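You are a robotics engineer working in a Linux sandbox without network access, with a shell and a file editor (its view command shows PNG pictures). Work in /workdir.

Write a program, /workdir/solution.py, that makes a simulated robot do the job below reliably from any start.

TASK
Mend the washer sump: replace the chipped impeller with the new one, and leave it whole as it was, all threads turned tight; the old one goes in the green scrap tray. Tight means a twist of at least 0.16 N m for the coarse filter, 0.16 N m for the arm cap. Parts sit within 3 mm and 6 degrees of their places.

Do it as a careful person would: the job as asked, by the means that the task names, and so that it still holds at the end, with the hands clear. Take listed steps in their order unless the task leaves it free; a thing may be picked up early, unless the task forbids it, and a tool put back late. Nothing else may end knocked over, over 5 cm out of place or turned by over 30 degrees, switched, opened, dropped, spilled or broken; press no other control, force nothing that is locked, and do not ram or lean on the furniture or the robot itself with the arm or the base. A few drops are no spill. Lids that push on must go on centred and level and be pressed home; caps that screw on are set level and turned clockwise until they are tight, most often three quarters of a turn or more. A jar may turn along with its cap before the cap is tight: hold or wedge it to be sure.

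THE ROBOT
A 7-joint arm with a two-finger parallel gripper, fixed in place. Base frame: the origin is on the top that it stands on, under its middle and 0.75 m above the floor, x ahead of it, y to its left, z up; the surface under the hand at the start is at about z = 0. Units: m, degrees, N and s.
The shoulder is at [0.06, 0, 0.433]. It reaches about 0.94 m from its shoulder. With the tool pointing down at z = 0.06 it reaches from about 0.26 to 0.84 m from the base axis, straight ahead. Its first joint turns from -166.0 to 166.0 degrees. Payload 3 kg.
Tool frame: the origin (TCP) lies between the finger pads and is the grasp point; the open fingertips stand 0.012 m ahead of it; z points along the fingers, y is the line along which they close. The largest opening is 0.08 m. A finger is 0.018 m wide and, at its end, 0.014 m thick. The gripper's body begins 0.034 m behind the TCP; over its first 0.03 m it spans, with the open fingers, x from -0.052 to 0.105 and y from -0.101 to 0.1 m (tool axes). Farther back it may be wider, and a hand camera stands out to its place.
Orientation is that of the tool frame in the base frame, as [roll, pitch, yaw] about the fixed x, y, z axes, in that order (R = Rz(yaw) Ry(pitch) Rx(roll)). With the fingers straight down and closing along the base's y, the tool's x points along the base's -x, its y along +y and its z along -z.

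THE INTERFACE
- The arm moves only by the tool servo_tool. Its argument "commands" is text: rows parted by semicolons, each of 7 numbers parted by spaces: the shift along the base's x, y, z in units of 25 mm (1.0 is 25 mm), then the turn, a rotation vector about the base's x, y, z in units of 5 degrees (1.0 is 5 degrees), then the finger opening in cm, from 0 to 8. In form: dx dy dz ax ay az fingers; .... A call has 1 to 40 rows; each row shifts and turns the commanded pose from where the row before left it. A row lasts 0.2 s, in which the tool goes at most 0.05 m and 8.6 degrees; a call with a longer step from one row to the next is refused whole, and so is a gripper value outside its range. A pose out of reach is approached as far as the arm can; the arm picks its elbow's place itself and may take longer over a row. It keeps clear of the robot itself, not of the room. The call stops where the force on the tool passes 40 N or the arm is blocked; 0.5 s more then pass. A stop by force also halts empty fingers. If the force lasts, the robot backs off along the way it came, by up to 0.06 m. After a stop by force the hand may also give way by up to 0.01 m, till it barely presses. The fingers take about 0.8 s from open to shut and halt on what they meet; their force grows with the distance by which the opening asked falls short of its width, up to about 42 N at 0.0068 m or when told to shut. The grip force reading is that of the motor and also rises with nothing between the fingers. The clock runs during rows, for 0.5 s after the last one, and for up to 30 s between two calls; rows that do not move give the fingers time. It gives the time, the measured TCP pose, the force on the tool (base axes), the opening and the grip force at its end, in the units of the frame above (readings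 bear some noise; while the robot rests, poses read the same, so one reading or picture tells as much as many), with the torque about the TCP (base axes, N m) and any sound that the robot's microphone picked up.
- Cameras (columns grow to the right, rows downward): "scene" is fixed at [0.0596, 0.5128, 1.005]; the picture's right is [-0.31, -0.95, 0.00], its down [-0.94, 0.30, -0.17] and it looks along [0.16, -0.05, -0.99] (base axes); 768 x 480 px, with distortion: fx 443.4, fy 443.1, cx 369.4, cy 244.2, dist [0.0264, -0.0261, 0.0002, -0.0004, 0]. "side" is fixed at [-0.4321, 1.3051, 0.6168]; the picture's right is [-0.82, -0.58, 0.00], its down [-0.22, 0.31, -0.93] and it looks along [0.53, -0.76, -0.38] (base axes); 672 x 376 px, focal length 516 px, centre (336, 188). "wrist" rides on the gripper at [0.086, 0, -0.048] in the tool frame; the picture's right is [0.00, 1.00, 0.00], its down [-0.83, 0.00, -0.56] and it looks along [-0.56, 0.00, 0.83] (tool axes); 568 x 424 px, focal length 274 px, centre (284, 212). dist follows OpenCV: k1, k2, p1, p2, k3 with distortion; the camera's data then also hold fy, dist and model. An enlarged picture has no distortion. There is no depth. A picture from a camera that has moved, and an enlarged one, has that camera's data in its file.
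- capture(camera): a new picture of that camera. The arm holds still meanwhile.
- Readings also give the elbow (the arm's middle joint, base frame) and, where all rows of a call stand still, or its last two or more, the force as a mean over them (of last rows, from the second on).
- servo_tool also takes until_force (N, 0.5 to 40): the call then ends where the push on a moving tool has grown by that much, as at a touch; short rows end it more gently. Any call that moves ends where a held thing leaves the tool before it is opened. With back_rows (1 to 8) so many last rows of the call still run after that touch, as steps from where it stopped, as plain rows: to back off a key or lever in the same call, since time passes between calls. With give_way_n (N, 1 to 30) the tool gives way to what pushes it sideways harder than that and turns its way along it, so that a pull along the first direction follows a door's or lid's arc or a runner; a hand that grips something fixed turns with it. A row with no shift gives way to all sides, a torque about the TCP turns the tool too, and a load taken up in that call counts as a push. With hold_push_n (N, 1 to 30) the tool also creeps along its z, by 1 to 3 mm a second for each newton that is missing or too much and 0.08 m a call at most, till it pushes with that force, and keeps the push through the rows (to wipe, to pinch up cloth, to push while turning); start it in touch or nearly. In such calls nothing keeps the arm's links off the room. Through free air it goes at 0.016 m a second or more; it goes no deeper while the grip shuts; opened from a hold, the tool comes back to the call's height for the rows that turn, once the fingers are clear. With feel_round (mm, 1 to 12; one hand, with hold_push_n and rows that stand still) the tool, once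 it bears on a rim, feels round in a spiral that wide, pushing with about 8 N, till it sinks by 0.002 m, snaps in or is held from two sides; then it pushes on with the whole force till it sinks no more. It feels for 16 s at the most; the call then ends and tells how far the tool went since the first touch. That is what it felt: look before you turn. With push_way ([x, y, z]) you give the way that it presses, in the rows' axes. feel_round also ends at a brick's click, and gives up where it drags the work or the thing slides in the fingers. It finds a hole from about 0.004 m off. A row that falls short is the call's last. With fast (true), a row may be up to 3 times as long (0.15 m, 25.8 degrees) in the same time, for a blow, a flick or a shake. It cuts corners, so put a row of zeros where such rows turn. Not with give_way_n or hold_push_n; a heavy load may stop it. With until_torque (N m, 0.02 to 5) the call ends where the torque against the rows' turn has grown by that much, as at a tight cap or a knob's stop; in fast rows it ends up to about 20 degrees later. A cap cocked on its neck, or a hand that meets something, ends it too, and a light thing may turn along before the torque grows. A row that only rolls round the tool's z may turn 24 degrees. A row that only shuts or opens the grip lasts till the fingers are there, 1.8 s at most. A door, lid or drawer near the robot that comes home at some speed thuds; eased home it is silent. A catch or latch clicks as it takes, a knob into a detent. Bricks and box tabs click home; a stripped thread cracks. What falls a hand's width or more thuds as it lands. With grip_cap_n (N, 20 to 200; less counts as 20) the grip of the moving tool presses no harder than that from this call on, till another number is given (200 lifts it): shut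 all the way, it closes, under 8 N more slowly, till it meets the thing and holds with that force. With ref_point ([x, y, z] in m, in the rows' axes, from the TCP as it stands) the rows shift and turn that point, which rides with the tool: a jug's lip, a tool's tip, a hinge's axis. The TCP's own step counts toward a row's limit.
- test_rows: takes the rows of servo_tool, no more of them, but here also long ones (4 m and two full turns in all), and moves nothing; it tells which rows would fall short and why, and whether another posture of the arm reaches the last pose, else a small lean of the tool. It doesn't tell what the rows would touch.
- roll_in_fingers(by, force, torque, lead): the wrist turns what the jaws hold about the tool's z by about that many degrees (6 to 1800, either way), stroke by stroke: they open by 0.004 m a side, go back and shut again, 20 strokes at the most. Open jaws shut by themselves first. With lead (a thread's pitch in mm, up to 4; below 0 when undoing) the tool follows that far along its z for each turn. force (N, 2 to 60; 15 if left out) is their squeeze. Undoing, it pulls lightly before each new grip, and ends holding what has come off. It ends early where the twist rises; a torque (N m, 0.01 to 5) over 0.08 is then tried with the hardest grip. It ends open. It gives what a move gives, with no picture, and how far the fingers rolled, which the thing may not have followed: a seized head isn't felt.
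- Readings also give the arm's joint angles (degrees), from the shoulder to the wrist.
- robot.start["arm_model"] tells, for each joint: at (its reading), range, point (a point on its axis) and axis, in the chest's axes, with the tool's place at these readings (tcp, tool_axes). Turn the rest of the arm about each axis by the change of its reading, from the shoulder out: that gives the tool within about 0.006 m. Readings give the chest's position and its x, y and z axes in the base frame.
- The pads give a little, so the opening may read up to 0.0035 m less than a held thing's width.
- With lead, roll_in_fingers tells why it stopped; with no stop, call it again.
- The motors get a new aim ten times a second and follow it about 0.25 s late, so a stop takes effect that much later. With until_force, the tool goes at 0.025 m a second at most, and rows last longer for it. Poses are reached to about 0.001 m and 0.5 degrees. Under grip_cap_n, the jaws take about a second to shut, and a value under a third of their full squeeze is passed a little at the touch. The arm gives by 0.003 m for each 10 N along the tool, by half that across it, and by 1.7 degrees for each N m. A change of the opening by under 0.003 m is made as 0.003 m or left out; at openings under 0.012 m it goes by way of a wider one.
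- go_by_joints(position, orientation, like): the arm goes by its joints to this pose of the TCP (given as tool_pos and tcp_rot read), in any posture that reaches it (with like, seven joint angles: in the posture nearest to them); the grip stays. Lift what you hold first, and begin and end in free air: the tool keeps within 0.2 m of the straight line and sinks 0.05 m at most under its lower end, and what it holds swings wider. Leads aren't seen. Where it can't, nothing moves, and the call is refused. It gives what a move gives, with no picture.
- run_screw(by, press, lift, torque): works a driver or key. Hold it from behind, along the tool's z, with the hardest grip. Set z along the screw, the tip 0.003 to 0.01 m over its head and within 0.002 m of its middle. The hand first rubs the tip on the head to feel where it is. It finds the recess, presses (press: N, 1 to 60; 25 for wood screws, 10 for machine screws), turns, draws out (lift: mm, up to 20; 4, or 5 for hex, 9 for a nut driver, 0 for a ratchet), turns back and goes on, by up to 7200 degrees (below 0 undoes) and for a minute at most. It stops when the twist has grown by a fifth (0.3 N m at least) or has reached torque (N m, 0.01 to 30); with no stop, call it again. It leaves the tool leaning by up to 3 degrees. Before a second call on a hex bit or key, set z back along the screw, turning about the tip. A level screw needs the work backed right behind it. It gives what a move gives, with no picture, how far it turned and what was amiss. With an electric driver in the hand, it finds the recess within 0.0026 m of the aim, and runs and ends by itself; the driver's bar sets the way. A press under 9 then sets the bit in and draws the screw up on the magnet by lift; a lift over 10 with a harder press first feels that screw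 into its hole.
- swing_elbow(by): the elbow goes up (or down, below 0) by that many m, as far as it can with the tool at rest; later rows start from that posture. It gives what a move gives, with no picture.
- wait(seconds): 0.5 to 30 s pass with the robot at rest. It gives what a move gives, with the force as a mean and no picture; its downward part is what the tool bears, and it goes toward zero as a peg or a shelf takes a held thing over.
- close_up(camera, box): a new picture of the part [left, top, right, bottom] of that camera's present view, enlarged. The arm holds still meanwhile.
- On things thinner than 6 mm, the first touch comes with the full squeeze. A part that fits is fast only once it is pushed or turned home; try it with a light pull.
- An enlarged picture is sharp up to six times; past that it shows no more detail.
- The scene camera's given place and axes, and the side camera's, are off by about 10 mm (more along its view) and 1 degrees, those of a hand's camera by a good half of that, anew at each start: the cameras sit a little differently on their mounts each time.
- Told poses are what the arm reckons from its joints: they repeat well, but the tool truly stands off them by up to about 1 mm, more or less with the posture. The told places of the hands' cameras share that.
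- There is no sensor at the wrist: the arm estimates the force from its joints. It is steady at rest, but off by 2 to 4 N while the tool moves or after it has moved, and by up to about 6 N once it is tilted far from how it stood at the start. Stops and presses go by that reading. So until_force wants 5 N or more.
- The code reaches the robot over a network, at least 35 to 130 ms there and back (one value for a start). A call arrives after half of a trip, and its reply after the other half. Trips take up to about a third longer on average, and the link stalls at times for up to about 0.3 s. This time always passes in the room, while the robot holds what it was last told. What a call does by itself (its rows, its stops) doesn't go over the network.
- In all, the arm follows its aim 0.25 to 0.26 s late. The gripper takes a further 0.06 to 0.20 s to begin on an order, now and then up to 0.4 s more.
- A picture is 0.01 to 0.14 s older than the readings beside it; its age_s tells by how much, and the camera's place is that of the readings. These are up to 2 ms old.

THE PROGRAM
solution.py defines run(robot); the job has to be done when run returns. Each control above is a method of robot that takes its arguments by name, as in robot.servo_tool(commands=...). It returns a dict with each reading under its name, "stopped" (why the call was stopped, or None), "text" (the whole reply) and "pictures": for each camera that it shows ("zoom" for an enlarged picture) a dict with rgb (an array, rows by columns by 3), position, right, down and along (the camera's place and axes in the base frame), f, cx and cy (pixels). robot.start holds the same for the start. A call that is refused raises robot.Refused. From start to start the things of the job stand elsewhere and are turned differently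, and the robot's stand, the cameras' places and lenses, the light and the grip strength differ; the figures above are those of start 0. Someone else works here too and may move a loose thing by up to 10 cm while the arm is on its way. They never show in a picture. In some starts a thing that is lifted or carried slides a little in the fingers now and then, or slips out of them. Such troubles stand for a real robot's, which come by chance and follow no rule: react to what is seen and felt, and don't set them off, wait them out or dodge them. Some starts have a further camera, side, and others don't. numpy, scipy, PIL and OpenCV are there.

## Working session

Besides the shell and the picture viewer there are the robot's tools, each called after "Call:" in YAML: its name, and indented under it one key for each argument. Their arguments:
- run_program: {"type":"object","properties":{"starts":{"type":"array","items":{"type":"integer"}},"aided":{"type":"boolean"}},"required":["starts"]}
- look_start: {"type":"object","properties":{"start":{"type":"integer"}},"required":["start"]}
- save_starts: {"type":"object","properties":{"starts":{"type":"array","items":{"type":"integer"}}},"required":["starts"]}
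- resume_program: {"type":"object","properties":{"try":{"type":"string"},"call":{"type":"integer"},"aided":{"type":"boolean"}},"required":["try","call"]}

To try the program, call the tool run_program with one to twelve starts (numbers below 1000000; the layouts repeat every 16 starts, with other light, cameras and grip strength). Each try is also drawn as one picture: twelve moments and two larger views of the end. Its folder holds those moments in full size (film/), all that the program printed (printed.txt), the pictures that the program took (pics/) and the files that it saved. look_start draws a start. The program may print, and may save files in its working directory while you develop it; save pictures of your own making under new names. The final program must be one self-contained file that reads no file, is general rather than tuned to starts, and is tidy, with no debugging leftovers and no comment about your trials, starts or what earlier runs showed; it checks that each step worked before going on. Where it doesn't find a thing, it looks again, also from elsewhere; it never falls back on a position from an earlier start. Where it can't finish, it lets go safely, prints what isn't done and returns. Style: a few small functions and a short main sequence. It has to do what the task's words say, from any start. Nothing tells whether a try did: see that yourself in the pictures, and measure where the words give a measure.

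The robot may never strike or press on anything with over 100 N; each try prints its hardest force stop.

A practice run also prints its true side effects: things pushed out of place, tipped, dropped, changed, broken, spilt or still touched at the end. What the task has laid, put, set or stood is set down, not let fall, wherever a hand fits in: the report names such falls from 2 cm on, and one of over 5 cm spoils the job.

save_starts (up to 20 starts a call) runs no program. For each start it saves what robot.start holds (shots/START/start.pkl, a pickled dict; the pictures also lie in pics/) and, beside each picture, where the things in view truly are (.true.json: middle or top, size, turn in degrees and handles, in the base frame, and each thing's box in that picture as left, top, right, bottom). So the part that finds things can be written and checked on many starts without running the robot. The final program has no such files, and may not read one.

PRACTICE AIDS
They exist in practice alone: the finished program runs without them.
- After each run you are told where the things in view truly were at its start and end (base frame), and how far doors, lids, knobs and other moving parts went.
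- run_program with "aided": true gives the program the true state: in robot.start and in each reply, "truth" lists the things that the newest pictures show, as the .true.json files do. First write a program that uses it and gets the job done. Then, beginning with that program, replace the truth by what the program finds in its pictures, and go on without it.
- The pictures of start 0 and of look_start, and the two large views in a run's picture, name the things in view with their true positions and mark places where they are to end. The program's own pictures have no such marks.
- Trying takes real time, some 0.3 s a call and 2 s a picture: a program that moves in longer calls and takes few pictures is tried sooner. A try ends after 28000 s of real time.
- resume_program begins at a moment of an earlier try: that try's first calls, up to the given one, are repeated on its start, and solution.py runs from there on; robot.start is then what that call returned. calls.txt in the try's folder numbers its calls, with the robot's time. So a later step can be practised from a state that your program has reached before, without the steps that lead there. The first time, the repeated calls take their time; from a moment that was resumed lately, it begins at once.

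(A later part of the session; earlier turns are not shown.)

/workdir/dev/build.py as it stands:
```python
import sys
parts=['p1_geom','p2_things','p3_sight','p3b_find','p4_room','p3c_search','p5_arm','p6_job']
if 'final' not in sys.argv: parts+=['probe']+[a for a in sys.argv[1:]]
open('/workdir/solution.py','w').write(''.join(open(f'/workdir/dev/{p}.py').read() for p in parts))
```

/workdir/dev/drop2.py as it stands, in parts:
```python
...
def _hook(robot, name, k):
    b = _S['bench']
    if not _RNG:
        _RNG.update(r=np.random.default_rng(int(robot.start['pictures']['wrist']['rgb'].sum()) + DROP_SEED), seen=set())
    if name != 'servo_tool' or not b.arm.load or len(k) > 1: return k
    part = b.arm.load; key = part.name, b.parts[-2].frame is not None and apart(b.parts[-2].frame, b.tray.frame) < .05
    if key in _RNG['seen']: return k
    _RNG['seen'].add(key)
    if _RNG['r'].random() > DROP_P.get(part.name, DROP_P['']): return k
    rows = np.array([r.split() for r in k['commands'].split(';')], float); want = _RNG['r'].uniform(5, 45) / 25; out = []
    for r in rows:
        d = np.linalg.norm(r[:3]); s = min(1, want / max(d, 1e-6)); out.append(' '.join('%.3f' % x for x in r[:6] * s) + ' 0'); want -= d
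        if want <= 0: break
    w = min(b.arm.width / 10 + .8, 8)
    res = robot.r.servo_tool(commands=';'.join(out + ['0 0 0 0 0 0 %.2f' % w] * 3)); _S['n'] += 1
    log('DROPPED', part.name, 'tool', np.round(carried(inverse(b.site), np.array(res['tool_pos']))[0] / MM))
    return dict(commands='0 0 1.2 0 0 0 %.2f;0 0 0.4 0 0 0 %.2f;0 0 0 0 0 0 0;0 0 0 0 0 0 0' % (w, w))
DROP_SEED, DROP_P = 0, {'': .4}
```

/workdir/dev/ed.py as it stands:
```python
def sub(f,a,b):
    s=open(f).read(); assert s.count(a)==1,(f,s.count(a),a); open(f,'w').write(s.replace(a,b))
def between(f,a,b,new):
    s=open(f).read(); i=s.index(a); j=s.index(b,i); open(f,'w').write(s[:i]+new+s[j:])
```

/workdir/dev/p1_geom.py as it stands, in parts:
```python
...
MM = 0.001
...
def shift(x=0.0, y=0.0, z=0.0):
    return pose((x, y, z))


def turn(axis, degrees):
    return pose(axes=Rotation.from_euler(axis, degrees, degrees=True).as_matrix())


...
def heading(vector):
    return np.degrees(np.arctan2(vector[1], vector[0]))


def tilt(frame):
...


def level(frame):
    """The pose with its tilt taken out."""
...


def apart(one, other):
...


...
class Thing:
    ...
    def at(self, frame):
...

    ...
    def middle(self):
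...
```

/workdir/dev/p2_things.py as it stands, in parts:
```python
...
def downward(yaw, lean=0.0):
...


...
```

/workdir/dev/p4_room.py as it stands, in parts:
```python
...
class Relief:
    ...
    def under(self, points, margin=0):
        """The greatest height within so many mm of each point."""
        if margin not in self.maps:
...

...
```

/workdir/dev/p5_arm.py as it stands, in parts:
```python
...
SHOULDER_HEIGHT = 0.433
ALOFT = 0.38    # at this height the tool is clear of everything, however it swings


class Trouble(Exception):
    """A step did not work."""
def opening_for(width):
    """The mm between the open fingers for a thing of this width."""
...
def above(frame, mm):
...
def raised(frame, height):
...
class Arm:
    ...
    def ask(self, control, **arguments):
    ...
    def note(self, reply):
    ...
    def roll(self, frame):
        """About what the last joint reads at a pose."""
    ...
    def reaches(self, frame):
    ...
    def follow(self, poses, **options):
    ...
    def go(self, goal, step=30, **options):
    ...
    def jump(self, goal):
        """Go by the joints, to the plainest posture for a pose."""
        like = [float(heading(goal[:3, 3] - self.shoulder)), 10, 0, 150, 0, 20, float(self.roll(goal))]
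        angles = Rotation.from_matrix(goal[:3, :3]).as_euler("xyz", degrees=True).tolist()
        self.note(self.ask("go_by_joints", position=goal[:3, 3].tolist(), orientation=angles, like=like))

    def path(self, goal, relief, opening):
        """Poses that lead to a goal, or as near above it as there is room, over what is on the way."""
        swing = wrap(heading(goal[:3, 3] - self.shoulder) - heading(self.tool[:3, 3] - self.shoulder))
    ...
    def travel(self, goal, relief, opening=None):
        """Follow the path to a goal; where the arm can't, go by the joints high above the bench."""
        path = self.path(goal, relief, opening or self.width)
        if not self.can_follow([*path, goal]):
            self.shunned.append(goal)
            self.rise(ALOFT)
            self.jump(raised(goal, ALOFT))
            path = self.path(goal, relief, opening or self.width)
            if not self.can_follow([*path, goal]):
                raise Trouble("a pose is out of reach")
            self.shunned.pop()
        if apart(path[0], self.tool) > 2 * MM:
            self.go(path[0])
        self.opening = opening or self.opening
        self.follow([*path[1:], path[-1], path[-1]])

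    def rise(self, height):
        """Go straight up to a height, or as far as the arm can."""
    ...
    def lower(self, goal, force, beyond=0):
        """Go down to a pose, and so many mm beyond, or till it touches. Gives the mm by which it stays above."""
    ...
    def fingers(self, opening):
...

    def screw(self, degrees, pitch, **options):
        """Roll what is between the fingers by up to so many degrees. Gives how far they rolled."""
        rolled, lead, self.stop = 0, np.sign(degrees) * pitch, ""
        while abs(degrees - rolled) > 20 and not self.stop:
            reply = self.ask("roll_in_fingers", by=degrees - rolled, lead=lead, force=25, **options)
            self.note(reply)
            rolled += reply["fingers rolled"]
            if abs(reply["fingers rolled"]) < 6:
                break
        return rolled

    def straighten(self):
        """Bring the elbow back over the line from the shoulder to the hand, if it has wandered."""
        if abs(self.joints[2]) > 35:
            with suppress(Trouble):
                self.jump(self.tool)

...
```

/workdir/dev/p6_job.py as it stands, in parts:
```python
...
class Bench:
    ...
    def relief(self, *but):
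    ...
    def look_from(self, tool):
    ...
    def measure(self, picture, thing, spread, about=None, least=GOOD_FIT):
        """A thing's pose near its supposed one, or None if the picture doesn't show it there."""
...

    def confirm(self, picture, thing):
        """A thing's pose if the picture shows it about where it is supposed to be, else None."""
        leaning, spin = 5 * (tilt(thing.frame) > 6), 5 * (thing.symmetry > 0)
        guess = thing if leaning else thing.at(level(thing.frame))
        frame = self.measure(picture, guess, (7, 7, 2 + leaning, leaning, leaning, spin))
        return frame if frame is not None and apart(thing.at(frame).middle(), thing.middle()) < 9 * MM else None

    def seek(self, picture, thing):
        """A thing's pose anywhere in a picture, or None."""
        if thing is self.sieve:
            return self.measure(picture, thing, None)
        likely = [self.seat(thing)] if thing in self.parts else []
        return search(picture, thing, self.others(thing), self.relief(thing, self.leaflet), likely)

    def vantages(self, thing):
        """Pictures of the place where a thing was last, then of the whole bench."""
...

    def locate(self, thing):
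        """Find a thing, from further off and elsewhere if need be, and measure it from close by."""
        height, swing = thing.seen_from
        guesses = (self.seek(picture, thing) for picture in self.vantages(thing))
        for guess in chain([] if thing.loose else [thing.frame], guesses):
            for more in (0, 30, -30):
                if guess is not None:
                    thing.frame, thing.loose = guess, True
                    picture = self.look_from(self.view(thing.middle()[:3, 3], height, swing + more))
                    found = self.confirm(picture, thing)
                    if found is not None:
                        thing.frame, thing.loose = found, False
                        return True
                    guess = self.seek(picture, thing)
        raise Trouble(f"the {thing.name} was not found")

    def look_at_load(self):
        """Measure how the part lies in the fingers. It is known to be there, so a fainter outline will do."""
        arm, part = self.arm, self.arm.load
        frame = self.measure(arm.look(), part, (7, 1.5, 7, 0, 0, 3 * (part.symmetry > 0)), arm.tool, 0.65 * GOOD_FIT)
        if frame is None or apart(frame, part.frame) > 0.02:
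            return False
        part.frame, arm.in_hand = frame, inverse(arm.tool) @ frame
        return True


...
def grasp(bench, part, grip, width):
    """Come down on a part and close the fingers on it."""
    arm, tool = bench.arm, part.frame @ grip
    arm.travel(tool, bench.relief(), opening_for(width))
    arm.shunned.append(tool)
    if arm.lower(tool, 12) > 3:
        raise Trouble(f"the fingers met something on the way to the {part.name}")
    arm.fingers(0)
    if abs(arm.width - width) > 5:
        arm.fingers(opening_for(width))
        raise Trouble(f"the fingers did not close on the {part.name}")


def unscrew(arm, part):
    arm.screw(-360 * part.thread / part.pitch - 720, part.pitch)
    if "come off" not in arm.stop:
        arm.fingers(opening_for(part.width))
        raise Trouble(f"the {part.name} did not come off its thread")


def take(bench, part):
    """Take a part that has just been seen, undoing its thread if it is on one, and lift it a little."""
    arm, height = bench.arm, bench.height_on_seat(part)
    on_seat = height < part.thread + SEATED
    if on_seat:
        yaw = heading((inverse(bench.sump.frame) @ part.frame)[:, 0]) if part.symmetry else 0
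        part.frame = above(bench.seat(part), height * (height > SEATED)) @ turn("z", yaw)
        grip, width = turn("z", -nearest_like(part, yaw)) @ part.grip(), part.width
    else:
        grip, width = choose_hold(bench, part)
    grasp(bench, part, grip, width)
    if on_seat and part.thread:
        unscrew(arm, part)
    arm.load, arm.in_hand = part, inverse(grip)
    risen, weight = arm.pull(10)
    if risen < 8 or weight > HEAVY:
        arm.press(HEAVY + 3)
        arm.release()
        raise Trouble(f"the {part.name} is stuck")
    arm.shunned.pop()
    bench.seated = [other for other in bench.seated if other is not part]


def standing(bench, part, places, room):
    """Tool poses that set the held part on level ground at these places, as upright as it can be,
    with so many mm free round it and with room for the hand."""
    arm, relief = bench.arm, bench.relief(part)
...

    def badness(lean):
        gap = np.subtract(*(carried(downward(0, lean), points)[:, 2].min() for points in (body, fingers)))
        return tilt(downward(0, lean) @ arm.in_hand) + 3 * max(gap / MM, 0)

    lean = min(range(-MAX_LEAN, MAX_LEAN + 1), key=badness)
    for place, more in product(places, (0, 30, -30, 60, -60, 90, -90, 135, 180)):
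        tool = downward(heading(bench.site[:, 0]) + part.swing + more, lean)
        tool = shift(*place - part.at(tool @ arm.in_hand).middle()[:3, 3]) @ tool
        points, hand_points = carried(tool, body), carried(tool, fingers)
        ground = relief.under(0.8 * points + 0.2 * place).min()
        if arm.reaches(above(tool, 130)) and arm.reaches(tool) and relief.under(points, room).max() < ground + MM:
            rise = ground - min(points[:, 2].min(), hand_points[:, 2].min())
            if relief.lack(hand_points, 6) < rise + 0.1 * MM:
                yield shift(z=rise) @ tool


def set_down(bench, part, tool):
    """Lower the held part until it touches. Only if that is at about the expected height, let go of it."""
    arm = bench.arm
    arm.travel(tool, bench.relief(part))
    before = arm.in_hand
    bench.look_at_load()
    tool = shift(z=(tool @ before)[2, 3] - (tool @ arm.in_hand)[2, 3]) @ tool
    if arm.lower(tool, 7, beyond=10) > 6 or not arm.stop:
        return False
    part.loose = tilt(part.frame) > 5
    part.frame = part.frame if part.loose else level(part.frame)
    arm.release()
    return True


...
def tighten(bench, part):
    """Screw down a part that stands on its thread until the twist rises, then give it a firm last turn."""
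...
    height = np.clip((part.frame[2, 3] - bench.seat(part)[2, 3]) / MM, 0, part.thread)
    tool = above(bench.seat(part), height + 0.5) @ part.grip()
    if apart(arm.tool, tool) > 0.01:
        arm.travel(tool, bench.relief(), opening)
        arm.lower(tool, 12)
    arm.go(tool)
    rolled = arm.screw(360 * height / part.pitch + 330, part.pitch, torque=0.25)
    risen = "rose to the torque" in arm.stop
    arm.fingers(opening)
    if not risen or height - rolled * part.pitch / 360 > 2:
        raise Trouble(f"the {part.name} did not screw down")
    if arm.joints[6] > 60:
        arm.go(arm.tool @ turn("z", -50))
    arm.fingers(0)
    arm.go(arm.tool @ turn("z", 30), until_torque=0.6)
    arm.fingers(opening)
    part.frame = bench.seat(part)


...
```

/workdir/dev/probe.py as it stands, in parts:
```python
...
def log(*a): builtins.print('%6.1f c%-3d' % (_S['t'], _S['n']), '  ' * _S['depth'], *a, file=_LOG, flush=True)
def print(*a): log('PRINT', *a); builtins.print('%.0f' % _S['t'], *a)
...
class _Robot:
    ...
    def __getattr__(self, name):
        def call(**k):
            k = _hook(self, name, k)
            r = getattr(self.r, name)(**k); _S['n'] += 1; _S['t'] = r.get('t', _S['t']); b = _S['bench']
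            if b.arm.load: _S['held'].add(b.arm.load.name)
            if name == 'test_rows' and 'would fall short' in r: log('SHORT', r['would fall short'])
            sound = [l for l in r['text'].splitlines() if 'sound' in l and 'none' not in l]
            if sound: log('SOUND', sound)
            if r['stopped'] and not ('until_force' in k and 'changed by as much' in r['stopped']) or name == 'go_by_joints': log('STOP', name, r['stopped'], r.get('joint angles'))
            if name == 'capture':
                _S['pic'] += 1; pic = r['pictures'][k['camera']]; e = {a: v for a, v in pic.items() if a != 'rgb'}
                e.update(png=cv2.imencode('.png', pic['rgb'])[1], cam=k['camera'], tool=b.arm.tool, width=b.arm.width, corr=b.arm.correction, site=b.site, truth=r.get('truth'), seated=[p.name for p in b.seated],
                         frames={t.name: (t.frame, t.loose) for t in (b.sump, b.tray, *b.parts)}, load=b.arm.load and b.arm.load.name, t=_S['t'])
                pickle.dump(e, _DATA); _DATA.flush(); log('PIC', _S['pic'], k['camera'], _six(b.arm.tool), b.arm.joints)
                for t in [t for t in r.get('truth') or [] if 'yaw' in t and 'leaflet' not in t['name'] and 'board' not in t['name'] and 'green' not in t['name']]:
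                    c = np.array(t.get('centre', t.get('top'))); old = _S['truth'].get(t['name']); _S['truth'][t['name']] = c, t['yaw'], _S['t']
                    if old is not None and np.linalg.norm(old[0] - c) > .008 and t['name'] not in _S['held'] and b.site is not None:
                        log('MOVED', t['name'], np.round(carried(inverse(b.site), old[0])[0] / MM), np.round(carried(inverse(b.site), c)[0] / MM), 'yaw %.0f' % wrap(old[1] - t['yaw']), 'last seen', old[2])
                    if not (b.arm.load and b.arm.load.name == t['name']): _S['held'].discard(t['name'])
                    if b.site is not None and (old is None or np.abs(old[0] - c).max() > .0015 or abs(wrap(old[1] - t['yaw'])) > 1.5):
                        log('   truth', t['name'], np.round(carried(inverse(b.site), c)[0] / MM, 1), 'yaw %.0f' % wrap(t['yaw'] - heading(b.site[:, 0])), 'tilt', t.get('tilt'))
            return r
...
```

```bash
cd /workdir; grep -H "come off its thread and is still held \[" runs/03[68]*/log.txt runs/02[34]*/log.txt | sed 's/runs\///; s/\/log.txt:/ /; s/STOP.*held//' | awk '{printf "%s %s %s %s %s %s %s %s %s\n",$1,$2,$4,$5,$6,$7,$8,$9,$10}' | sort -k5,5 -g | awk 'NR<=6 || NR>=60' | head -50; cat > solution.py <<'E'
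def show(tag, r): print(tag, r['tool_pos'], r['tcp_rot'], r['joint angles'], r['elbow'], r['stopped'], r['t'])
def run(robot):
    show('start', robot.start)
    r = robot.swing_elbow(by=0.2); show('swing', r); print(r['text'])
    show('up', robot.servo_tool(commands='0 0 1 0 0 -1.5 0;0 0 1 0 0 -1.5 0;0 0 0 0 0 -1.5 0;0 0 0 0 0 -1.5 0'))
    r = robot.swing_elbow(by=0.2); show('swing', r)
    r = robot.swing_elbow(by=0.2); show('swing', r)
E
```

```text
023_start1 255.0 [8.0, 24.0, 22.2, 155.7, -77.2, 8.6, -194.6]
024_start17 258.7 [5.1, 24.0, 25.0, 155.9, -77.1, 9.7, -195.1]
036_start209 262.9 [5.0, 24.2, 25.3, 155.7, -77.6, 10.1, -194.2]
024_start18 322.0 [-37.2, 29.0, 29.6, 148.4, -66.5, 15.0, -190.6]
024_start13 283.4 [-37.0, 28.6, 29.8, 148.5, -66.5, 15.2, -189.1]
038_start215 307.0 [-37.9, 28.7, 30.5, 148.6, -66.4, 15.1, -190.3]
038_start225 152.0 [-29.9, 15.8, 46.4, 163.9, -63.2, 12.1, -192.9]
038_start211 221.6 [-70.8, 24.2, 50.6, 155.4, -66.5, 20.5, -192.6]
038_start213 154.7 [-19.3, 26.8, 51.9, 152.8, -66.0, 23.1, -187.7]
038_start214 156.8 [-19.3, 26.4, 51.9, 152.9, -65.3, 22.8, -187.7]
023_start6 148.6 [-19.8, 27.1, 52.1, 152.7, -67.1, 23.3, -195.9]
036_start112 156.9 [-19.8, 26.8, 52.7, 152.8, -67.2, 23.8, -195.4]
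024_start14 156.0 [-20.7, 27.5, 52.8, 152.7, -66.6, 23.6, -187.1]
036_start206 156.2 [-20.7, 27.6, 52.9, 152.6, -65.4, 23.8, -188.8]
036_start207 152.9 [-20.7, 27.3, 53.0, 152.7, -65.0, 23.7, -188.7]
024_start16 149.9 [-20.9, 28.0, 53.2, 152.4, -65.4, 24.5, -188.1]
023_start15 150.4 [-21.5, 28.2, 53.5, 152.6, -67.8, 24.0, -197.1]
023_start5 153.2 [-21.3, 27.8, 53.6, 152.7, -65.6, 24.1, -188.9]
036_start208 158.9 [-21.4, 28.0, 53.6, 152.5, -67.0, 24.5, -196.6]
038_start225 211.9 [-13.4, 35.1, 58.4, 148.3, -71.2, 31.1, -182.5]
```

Call:
resume_program:
  try: "038_start225"
  call: 40
  aided: true

```text
start 225: the program ran to its end; ended at 158 s after 4 calls; force stops 0; side effects: dw nut is still touched; picture: runs/039_start225/film.png
truly, at the start (base frame, m): new impeller middle [0.226, 0.419, 0.025], turned 60.0 degrees; flat sieve middle [0.32, 0.247, 0.08], turned -90.0 degrees; fine filter middle [0.284, 0.243, 0.053], turned -90.0 degrees; bearing ring middle [0.32, 0.171, 0.085], turned -90.0 degrees; spray arm middle [0.32, 0.171, 0.107], turned -90.0 degrees; coarse filter middle [0.284, 0.243, 0.06], turned -90.0 degrees; arm cap middle [0.32, 0.171, 0.125], turned -90.0 degrees; scrap tray top [0.345, 0.497, 0.016], turned -90.0 degrees; green scrap tray middle [0.345, 0.497, 0.023], turned -90.0 degrees; washer sump middle [0.32, 0.247, 0.07], turned -90.0 degrees; dishwasher sump board middle [0.39, 0.247, 0.006], turned -90.0 degrees; red tea towel middle [0.221, 0.774, 0.032], its own corners [[0.174, 0.904, 0.001], [0.204, 0.745, 0.001], [0.269, 0.721, 0.007], [0.238, 0.84, 0.065]], 14% lying open
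truly, at the end (base frame, m): new impeller middle [0.226, 0.419, 0.025], turned 60.0 degrees; flat sieve middle [0.32, 0.247, 0.08], turned -90.0 degrees; fine filter middle [0.284, 0.243, 0.053], turned -90.0 degrees; bearing ring middle [0.32, 0.171, 0.085], turned -90.0 degrees; spray arm middle [0.32, 0.171, 0.107], turned -90.0 degrees; coarse filter middle [0.284, 0.243, 0.06], turned -90.0 degrees; arm cap middle [0.32, 0.171, 0.149], turned 1.0 degrees; scrap tray top [0.345, 0.497, 0.016], turned -90.0 degrees; washer sump middle [0.32, 0.247, 0.07], turned -90.0 degrees; dishwasher sump board middle [0.39, 0.247, 0.006], turned -90.0 degrees; leaflet middle [0.547, 0.247, 0.145], turned -90.0 degrees; green scrap tray middle [0.345, 0.497, 0.023], turned -90.0 degrees
start [0.32, 0.1707, 0.157] [-179.4, -0.4, 91.1] [-68.9, 56.8, 76.0, 161.9, -90.7, 53.9, -182.4] [0.2341, -0.2279, 0.589] None 154.7
swing [0.3201, 0.1707, 0.157] [-179.4, -0.4, 91.1] [-68.9, 56.8, 76.0, 161.9, -90.7, 53.9, -182.4] [0.2341, -0.2279, 0.589] None 155.5
t: 155.5
tool_pos: [0.3201, 0.1707, 0.157]
tcp_rot: [-179.4, -0.4, 91.1]
ft_force: [0.3, 0.3, -0.2]
ft_torque: [0.13, -0.26, 0.04]
gripper_width: 0.0311
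gripper_force: 41.2
joint angles: [-68.9, 56.8, 76.0, 161.9, -90.7, 53.9, -182.4]
elbow: [0.2341, -0.2279, 0.589]
out of reach, approached as far as the arm can: row 1
chest position: [0.0001, 0.0, 0.4331]
chest axes: [[1.0, 0.0, 0.0], [0.0, 1.0, 0.0], [0.0, 0.0, 1.0]]
up [0.3201, 0.1707, 0.157] [-179.4, -0.4, 91.1] [-68.9, 56.8, 76.0, 161.9, -90.7, 53.9, -182.4] [0.2341, -0.2279, 0.589] None 156.3
swing [0.3201, 0.1707, 0.157] [-179.4, -0.4, 91.1] [-68.9, 56.8, 76.0, 161.9, -90.7, 53.9, -182.4] [0.2341, -0.2279, 0.589] None 157.2
swing [0.3201, 0.1707, 0.157] [-179.4, -0.4, 91.1] [-68.9, 56.8, 76.0, 161.9, -90.7, 53.9, -182.4] [0.2341, -0.2279, 0.589] None 158.0
```

```bash
cd /workdir; sed -n 34,41p runs/038_start225/calls.txt; cat > solution.py <<'E'
def show(tag, r): print(tag, r['tool_pos'], r['tcp_rot'][2], r['joint angles'], r['gripper_width'], r['ft_force'][2], r.get('fingers rolled'), r['stopped'], r['t'])
def run(robot):
    print(robot.start['arm_model']['range'])
    show('start', robot.start)
    for i in range(9):
        r = robot.roll_in_fingers(by=-150, lead=-3, force=25); show('roll', r)
        if r['stopped']: break
        if i >= 1:
            back = r['joint angles'][6] - 50
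            n = int(abs(back) / 23) + 1
            show('  back', robot.servo_tool(commands=';'.join(['0 0 0 0 0 %.3f %.2f' % (back / n / 5, r['gripper_width'] * 100)] * n)))
E
```

```text
34 51.3 s test_rows
35 53.0 s servo_tool
36 55.8 s servo_tool
37 57.2 s servo_tool
38 119.3 s roll_in_fingers
39 152.0 s roll_in_fingers
40 154.7 s servo_tool
41 154.8 s test_rows
```

Call:
resume_program:
  try: "038_start225"
  call: 37
  aided: true

```text
start 225: the program ran to its end; ended at 172 s after 14 calls; force stops 0; side effects: dw nut is still touched; picture: runs/040_start225/film.png
truly, at the start (base frame, m): new impeller middle [0.226, 0.419, 0.025], turned 60.0 degrees; flat sieve middle [0.32, 0.247, 0.08], turned -90.0 degrees; fine filter middle [0.284, 0.243, 0.053], turned -90.0 degrees; bearing ring middle [0.32, 0.171, 0.085], turned -90.0 degrees; spray arm middle [0.32, 0.171, 0.107], turned -90.0 degrees; coarse filter middle [0.284, 0.243, 0.06], turned -90.0 degrees; arm cap middle [0.32, 0.171, 0.125], turned -90.0 degrees; scrap tray top [0.345, 0.497, 0.016], turned -90.0 degrees; green scrap tray middle [0.345, 0.497, 0.023], turned -90.0 degrees; washer sump middle [0.32, 0.247, 0.07], turned -90.0 degrees; dishwasher sump board middle [0.39, 0.247, 0.006], turned -90.0 degrees; red tea towel middle [0.221, 0.774, 0.032], its own corners [[0.174, 0.904, 0.001], [0.204, 0.745, 0.001], [0.269, 0.721, 0.007], [0.238, 0.84, 0.065]], 14% lying open
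truly, at the end (base frame, m): new impeller middle [0.226, 0.419, 0.025], turned 60.0 degrees; flat sieve middle [0.32, 0.247, 0.08], turned -90.0 degrees; fine filter middle [0.284, 0.243, 0.053], turned -90.0 degrees; bearing ring middle [0.32, 0.171, 0.085], turned -90.0 degrees; spray arm middle [0.32, 0.171, 0.107], turned -90.0 degrees; coarse filter middle [0.284, 0.243, 0.06], turned -90.0 degrees; arm cap middle [0.319, 0.171, 0.139], turned 31.0 degrees; scrap tray top [0.345, 0.497, 0.016], turned -90.0 degrees; washer sump middle [0.32, 0.247, 0.07], turned -90.0 degrees; dishwasher sump board middle [0.39, 0.247, 0.006], turned -90.0 degrees; leaflet middle [0.547, 0.247, 0.145], turned -90.0 degrees; green scrap tray middle [0.345, 0.497, 0.023], turned -90.0 degrees
[[-164.0, 164.0], [-99.0, 99.0], [-164.0, 164.0], [6.0, 174.0], [-164.0, 164.0], [-33.0, 179.0], [-209.0, 119.0]]
start [0.3206, 0.1713, 0.1324] -179.7 [32.2, 12.1, 0.5, 168.8, -1.8, -0.9, 34.2] 0.0311 3.4 None None 57.2
roll [0.3197, 0.1715, 0.1323] -30.1 [6.6, 14.2, 12.6, 164.0, -56.6, 3.6, -74.5] 0.0481 -0.9 -150.0 None 74.8
roll [0.3202, 0.1711, 0.1341] -0.2 [-1.9, 14.5, 20.2, 163.5, -59.9, 5.8, -102.3] 0.0483 2.8 -150.0 None 96.6
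  back [0.3204, 0.1711, 0.1337] -152.8 [29.5, 11.8, -0.3, 168.5, -14.7, -0.2, 16.8] 0.0483 -0.5 None None 98.5
roll [0.3196, 0.1712, 0.1349] -2.4 [-0.6, 14.3, 18.6, 163.7, -60.8, 4.9, -99.3] 0.0483 1.0 -150.0 None 109.4
  back [0.3198, 0.1711, 0.1345] -152.4 [29.8, 11.6, -1.0, 168.2, -17.7, 0.7, 18.9] 0.0483 0.7 None None 111.3
roll [0.3204, 0.1715, 0.1356] -1.7 [-2.8, 14.2, 21.2, 163.7, -59.7, 6.1, -100.9] 0.0483 1.0 -150.0 None 122.5
  back [0.3206, 0.1713, 0.1357] -153.1 [26.3, 11.4, 2.3, 168.6, -15.5, 0.0, 17.2] 0.0483 -2.6 None None 124.4
roll [0.3197, 0.1712, 0.137] -1.9 [-4.7, 14.1, 23.0, 163.9, -59.4, 6.3, -101.1] 0.0483 -0.6 -150.0 None 135.1
  back [0.3196, 0.1709, 0.1368] -153.3 [27.8, 11.1, 0.5, 168.6, -17.9, 0.3, 19.5] 0.0483 0.5 None None 137.2
roll [0.3204, 0.1713, 0.1376] -3.0 [-4.8, 13.9, 23.0, 163.9, -59.6, 6.2, -100.0] 0.0483 0.0 -150.0 None 147.7
  back [0.3205, 0.1704, 0.138] -153.2 [25.1, 10.8, 2.7, 168.6, -18.6, 0.8, 19.5] 0.0483 -0.6 None None 149.8
roll [0.3194, 0.1713, 0.1389] -2.8 [-7.1, 13.6, 25.7, 164.2, -58.2, 7.0, -101.3] 0.0483 0.9 -150.0 None 160.9
  back [0.3192, 0.1709, 0.1386] -154.7 [26.4, 10.5, 1.9, 168.8, -17.5, 0.8, 20.5] 0.0483 0.7 None None 162.9
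roll [0.3202, 0.1712, 0.1452] -4.1 [-8.9, 11.8, 28.0, 165.4, -54.2, 6.7, -103.3] 0.0313 -0.6 -150.0 it has come off its thread and is still held 171.7
```

```bash
cd /workdir/dev; python3 - <<'E'
from ed import *
sub('p5_arm.py',"""ALOFT = 0.38    # at this height the tool is clear of everything, however it swings
""","""ALOFT = 0.38    # at this height the tool is clear of everything, however it swings
STROKE = 150    # degrees; longer strokes on a thread bring the wrist near its limit and the elbow out of line
""")
between('p5_arm.py','    def screw(self','    def straighten(self):','''    def wind(self, roll):
        """Turn the upright tool on the spot, till the last joint reads about this much."""
        angles = np.linspace(0, self.roll(self.tool) - roll, int(abs(self.roll(self.tool) - roll) / 7.5) + 2)
        self.follow([shift(*self.tool[:3, 3]) @ downward(heading(self.tool[:, 0]) + angle) for angle in angles[1:]])

    def screw(self, part, degrees, **options):
        """Roll a part on its thread by up to about so many degrees. Gives how far the fingers rolled."""
        way, rolled = np.sign(degrees), 0
        self.fingers(opening_for(part.width))
        for _ in range(int(abs(degrees) / STROKE) + 1):
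            self.wind(-30 - way * STROKE / 2)
            reply = self.ask("roll_in_fingers", by=way * STROKE, lead=way * part.pitch, force=25, **options)
            self.note(reply)
            rolled += reply["fingers rolled"]
            if self.stop:
                break
        return rolled

''')
sub('p5_arm.py',"""orientation=angles, like=like))
""","""orientation=angles, like=like))
        if self.stop:
            raise Trouble(f"the arm did not arrive ({self.stop})")
""")
sub('p5_arm.py',"""            self.rise(ALOFT)
""","""            self.go(raised(self.tool, ALOFT))
""")
between('p6_job.py','def unscrew(arm, part):','def take(bench','''def unscrew(arm, part):
    arm.screw(part, -360 * part.thread / part.pitch - 720)
    if "come off" not in arm.stop:
        arm.fingers(opening_for(part.width))
        raise Trouble(f"the {part.name} did not come off its thread")
    arm.fingers(0)


''')
sub('p6_job.py',"rolled = arm.screw(360 * height / part.pitch + 330, part.pitch, torque=0.25)","rolled = arm.screw(part, 360 * height / part.pitch + 330, torque=0.25)")
sub('p6_job.py',"""    if arm.joints[6] > 60:
        arm.go(arm.tool @ turn("z", -50))
    arm.fingers(0)
    arm.go(arm.tool @ turn("z", 30), until_torque=0.6)
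""","""    arm.fingers(0)
    arm.follow([arm.tool @ turn("z", angle) for angle in range(3, 37, 3)], until_torque=0.5)
""")
between('p6_job.py','    def confirm(self, picture, thing):','    def seek(self','''    def refine(self, picture, thing):
        """A thing's pose if the picture shows it near where it is supposed to be, else None."""
        leaning, spin = 5 * (tilt(thing.frame) > 6), 5 * (thing.symmetry > 0)
        guess = thing if leaning else thing.at(level(thing.frame))
        return self.measure(picture, guess, (7, 7, 2 + leaning, leaning, leaning, spin))

''')
between('p6_job.py','    def locate(self, thing):','    def look_at_load(self):','''    def close_in(self, thing, guess):
        """Follow up a guess from close by. Gives the thing's pose once a look bears out the guess before it."""
        height, swing = thing.seen_from
        for more in (0, 30, -30):
            view = None if guess is None else self.view(thing.at(guess).middle()[:3, 3], height, swing + more)
            if view is None or not self.arm.reaches(view):
                break
            thing.frame, thing.loose = guess, True
            picture = self.look_from(view)
            found = self.refine(picture, thing)
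            if found is not None and apart(thing.at(found).middle(), thing.middle()) < 9 * MM:
                return found
            guess = self.seek(picture, thing) if found is None else found
        return None

    def locate(self, thing):
        """Find a thing, from further off and elsewhere if need be, and measure it from close by."""
        last, guesses = thing.frame, (self.seek(picture, thing) for picture in self.vantages(thing))
        for guess in chain([] if thing.loose else [last], guesses):
            found = None
            with suppress(Trouble):
                found = self.close_in(thing, guess)
            thing.frame, thing.loose = last if found is None else found, found is None
            if found is not None:
                return True
        raise Trouble(f"the {thing.name} was not found")

''')
sub('p6_job.py',"""        if arm.reaches(above(tool, 130)) and arm.reaches(tool) and relief.under(points, room).max() < ground + MM:
""","""        free = relief.under(points, room).max() < min(ground, bench.site[2, 3] + 0.02) + MM
        if free and arm.reaches(above(tool, 130)) and arm.reaches(tool):
""")
sub('p6_job.py',"""    before = arm.in_hand
    bench.look_at_load()
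    tool = shift(z=(tool @ before)[2, 3] - (tool @ arm.in_hand)[2, 3]) @ tool
    if arm.lower(tool, 7, beyond=10) > 6 or not arm.stop:
        return False
    part.loose = tilt(part.frame) > 5
""","""    before, seen = arm.in_hand, bench.look_at_load()
    tool, slack = shift(z=(tool @ before)[2, 3] - (tool @ arm.in_hand)[2, 3]) @ tool, 6 if seen else 25
    if arm.lower(tool, 7, beyond=slack + 4) > slack or not arm.stop:
        return False
    part.loose = not seen or tilt(part.frame) > 5
""")
E
grep -n "confirm" p*.py; sed -n '/def standing/,/^def set_down/p' p6_job.py; sed -n '/^def tighten/,/^def is_seated/p' p6_job.py
```

```text
def standing(bench, part, places, room):
    """Tool poses that set the held part on level ground at these places, as upright as it can be,
    with so many mm free round it and with room for the hand."""
    arm, relief = bench.arm, bench.relief(part)
    fingers, body = hand_skin(opening_for(arm.width)), part.at(arm.in_hand).skin()

    def badness(lean):
        gap = np.subtract(*(carried(downward(0, lean), points)[:, 2].min() for points in (body, fingers)))
        return tilt(downward(0, lean) @ arm.in_hand) + 3 * max(gap / MM, 0)

    lean = min(range(-MAX_LEAN, MAX_LEAN + 1), key=badness)
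    for place, more in product(places, (0, 30, -30, 60, -60, 90, -90, 135, 180)):
        tool = downward(heading(bench.site[:, 0]) + part.swing + more, lean)
        tool = shift(*place - part.at(tool @ arm.in_hand).middle()[:3, 3]) @ tool
        points, hand_points = carried(tool, body), carried(tool, fingers)
        ground = relief.under(0.8 * points + 0.2 * place).min()
        free = relief.under(points, room).max() < min(ground, bench.site[2, 3] + 0.02) + MM
        if free and arm.reaches(above(tool, 130)) and arm.reaches(tool):
            rise = ground - min(points[:, 2].min(), hand_points[:, 2].min())
            if relief.lack(hand_points, 6) < rise + 0.1 * MM:
                yield shift(z=rise) @ tool


def set_down(bench, part, tool):
def tighten(bench, part):
    """Screw down a part that stands on its thread until the twist rises, then give it a firm last turn."""
    arm, opening = bench.arm, opening_for(part.width)
    height = np.clip((part.frame[2, 3] - bench.seat(part)[2, 3]) / MM, 0, part.thread)
    tool = above(bench.seat(part), height + 0.5) @ part.grip()
    if apart(arm.tool, tool) > 0.01:
        arm.travel(tool, bench.relief(), opening)
        arm.lower(tool, 12)
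    arm.go(tool)
    rolled = arm.screw(part, 360 * height / part.pitch + 330, torque=0.25)
    risen = "rose to the torque" in arm.stop
    arm.fingers(opening)
    if not risen or height - rolled * part.pitch / 360 > 2:
        raise Trouble(f"the {part.name} did not screw down")
    arm.fingers(0)
    arm.follow([arm.tool @ turn("z", angle) for angle in range(3, 37, 3)], until_torque=0.5)
    arm.fingers(opening)
    part.frame = bench.seat(part)


def is_seated(bench, part):
```

```bash
cd /workdir/dev; python3 - <<'E'
from ed import *
sub('p6_job.py',"""            view = None if guess is None else self.view(thing.at(guess).middle()[:3, 3], height, swing + more)
            if view is None or not self.arm.reaches(view):
                break
            thing.frame, thing.loose = guess, True
            picture = self.look_from(view)
""","""            if guess is None:
                break
            thing.frame, thing.loose = guess, True
            picture = self.look_from(self.view(thing.middle()[:3, 3], height, swing + more))
""")
sub('p5_arm.py',"""        angles = np.linspace(0, self.roll(self.tool) - roll, int(abs(self.roll(self.tool) - roll) / 7.5) + 2)
        self.follow([shift(*self.tool[:3, 3]) @ downward(heading(self.tool[:, 0]) + angle) for angle in angles[1:]])
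""","""        by = self.roll(self.tool) - roll
        yaws = heading(self.tool[:, 0]) + np.linspace(0, by, int(abs(by) / 7.5) + 2)[1:]
        self.follow([shift(*self.tool[:3, 3]) @ downward(yaw) for yaw in yaws])
""")
sub('probe.py',"if r['stopped'] and not","if name == 'roll_in_fingers': log('ROLL', r['fingers rolled'], r['joint angles'], r['tool_pos'], r['tcp_rot'], r['ft_torque'][2])\n            if r['stopped'] and not")
sub('drop2.py',"DROP_SEED, DROP_P = 0, {'': .4}","DROP_SEED, DROP_P = 1, {'': .25, 'arm cap': .4, 'chipped impeller': .6, 'pump cover': .5, 'flat sieve': .4}")
sub('drop2.py',"if name != 'servo_tool' or not b.arm.load or len(k) > 1: return k","if name != 'servo_tool' or not b.arm.load or len(k) > 1: return k")
E
python3 build.py drop2
```

```text
(no output)
```

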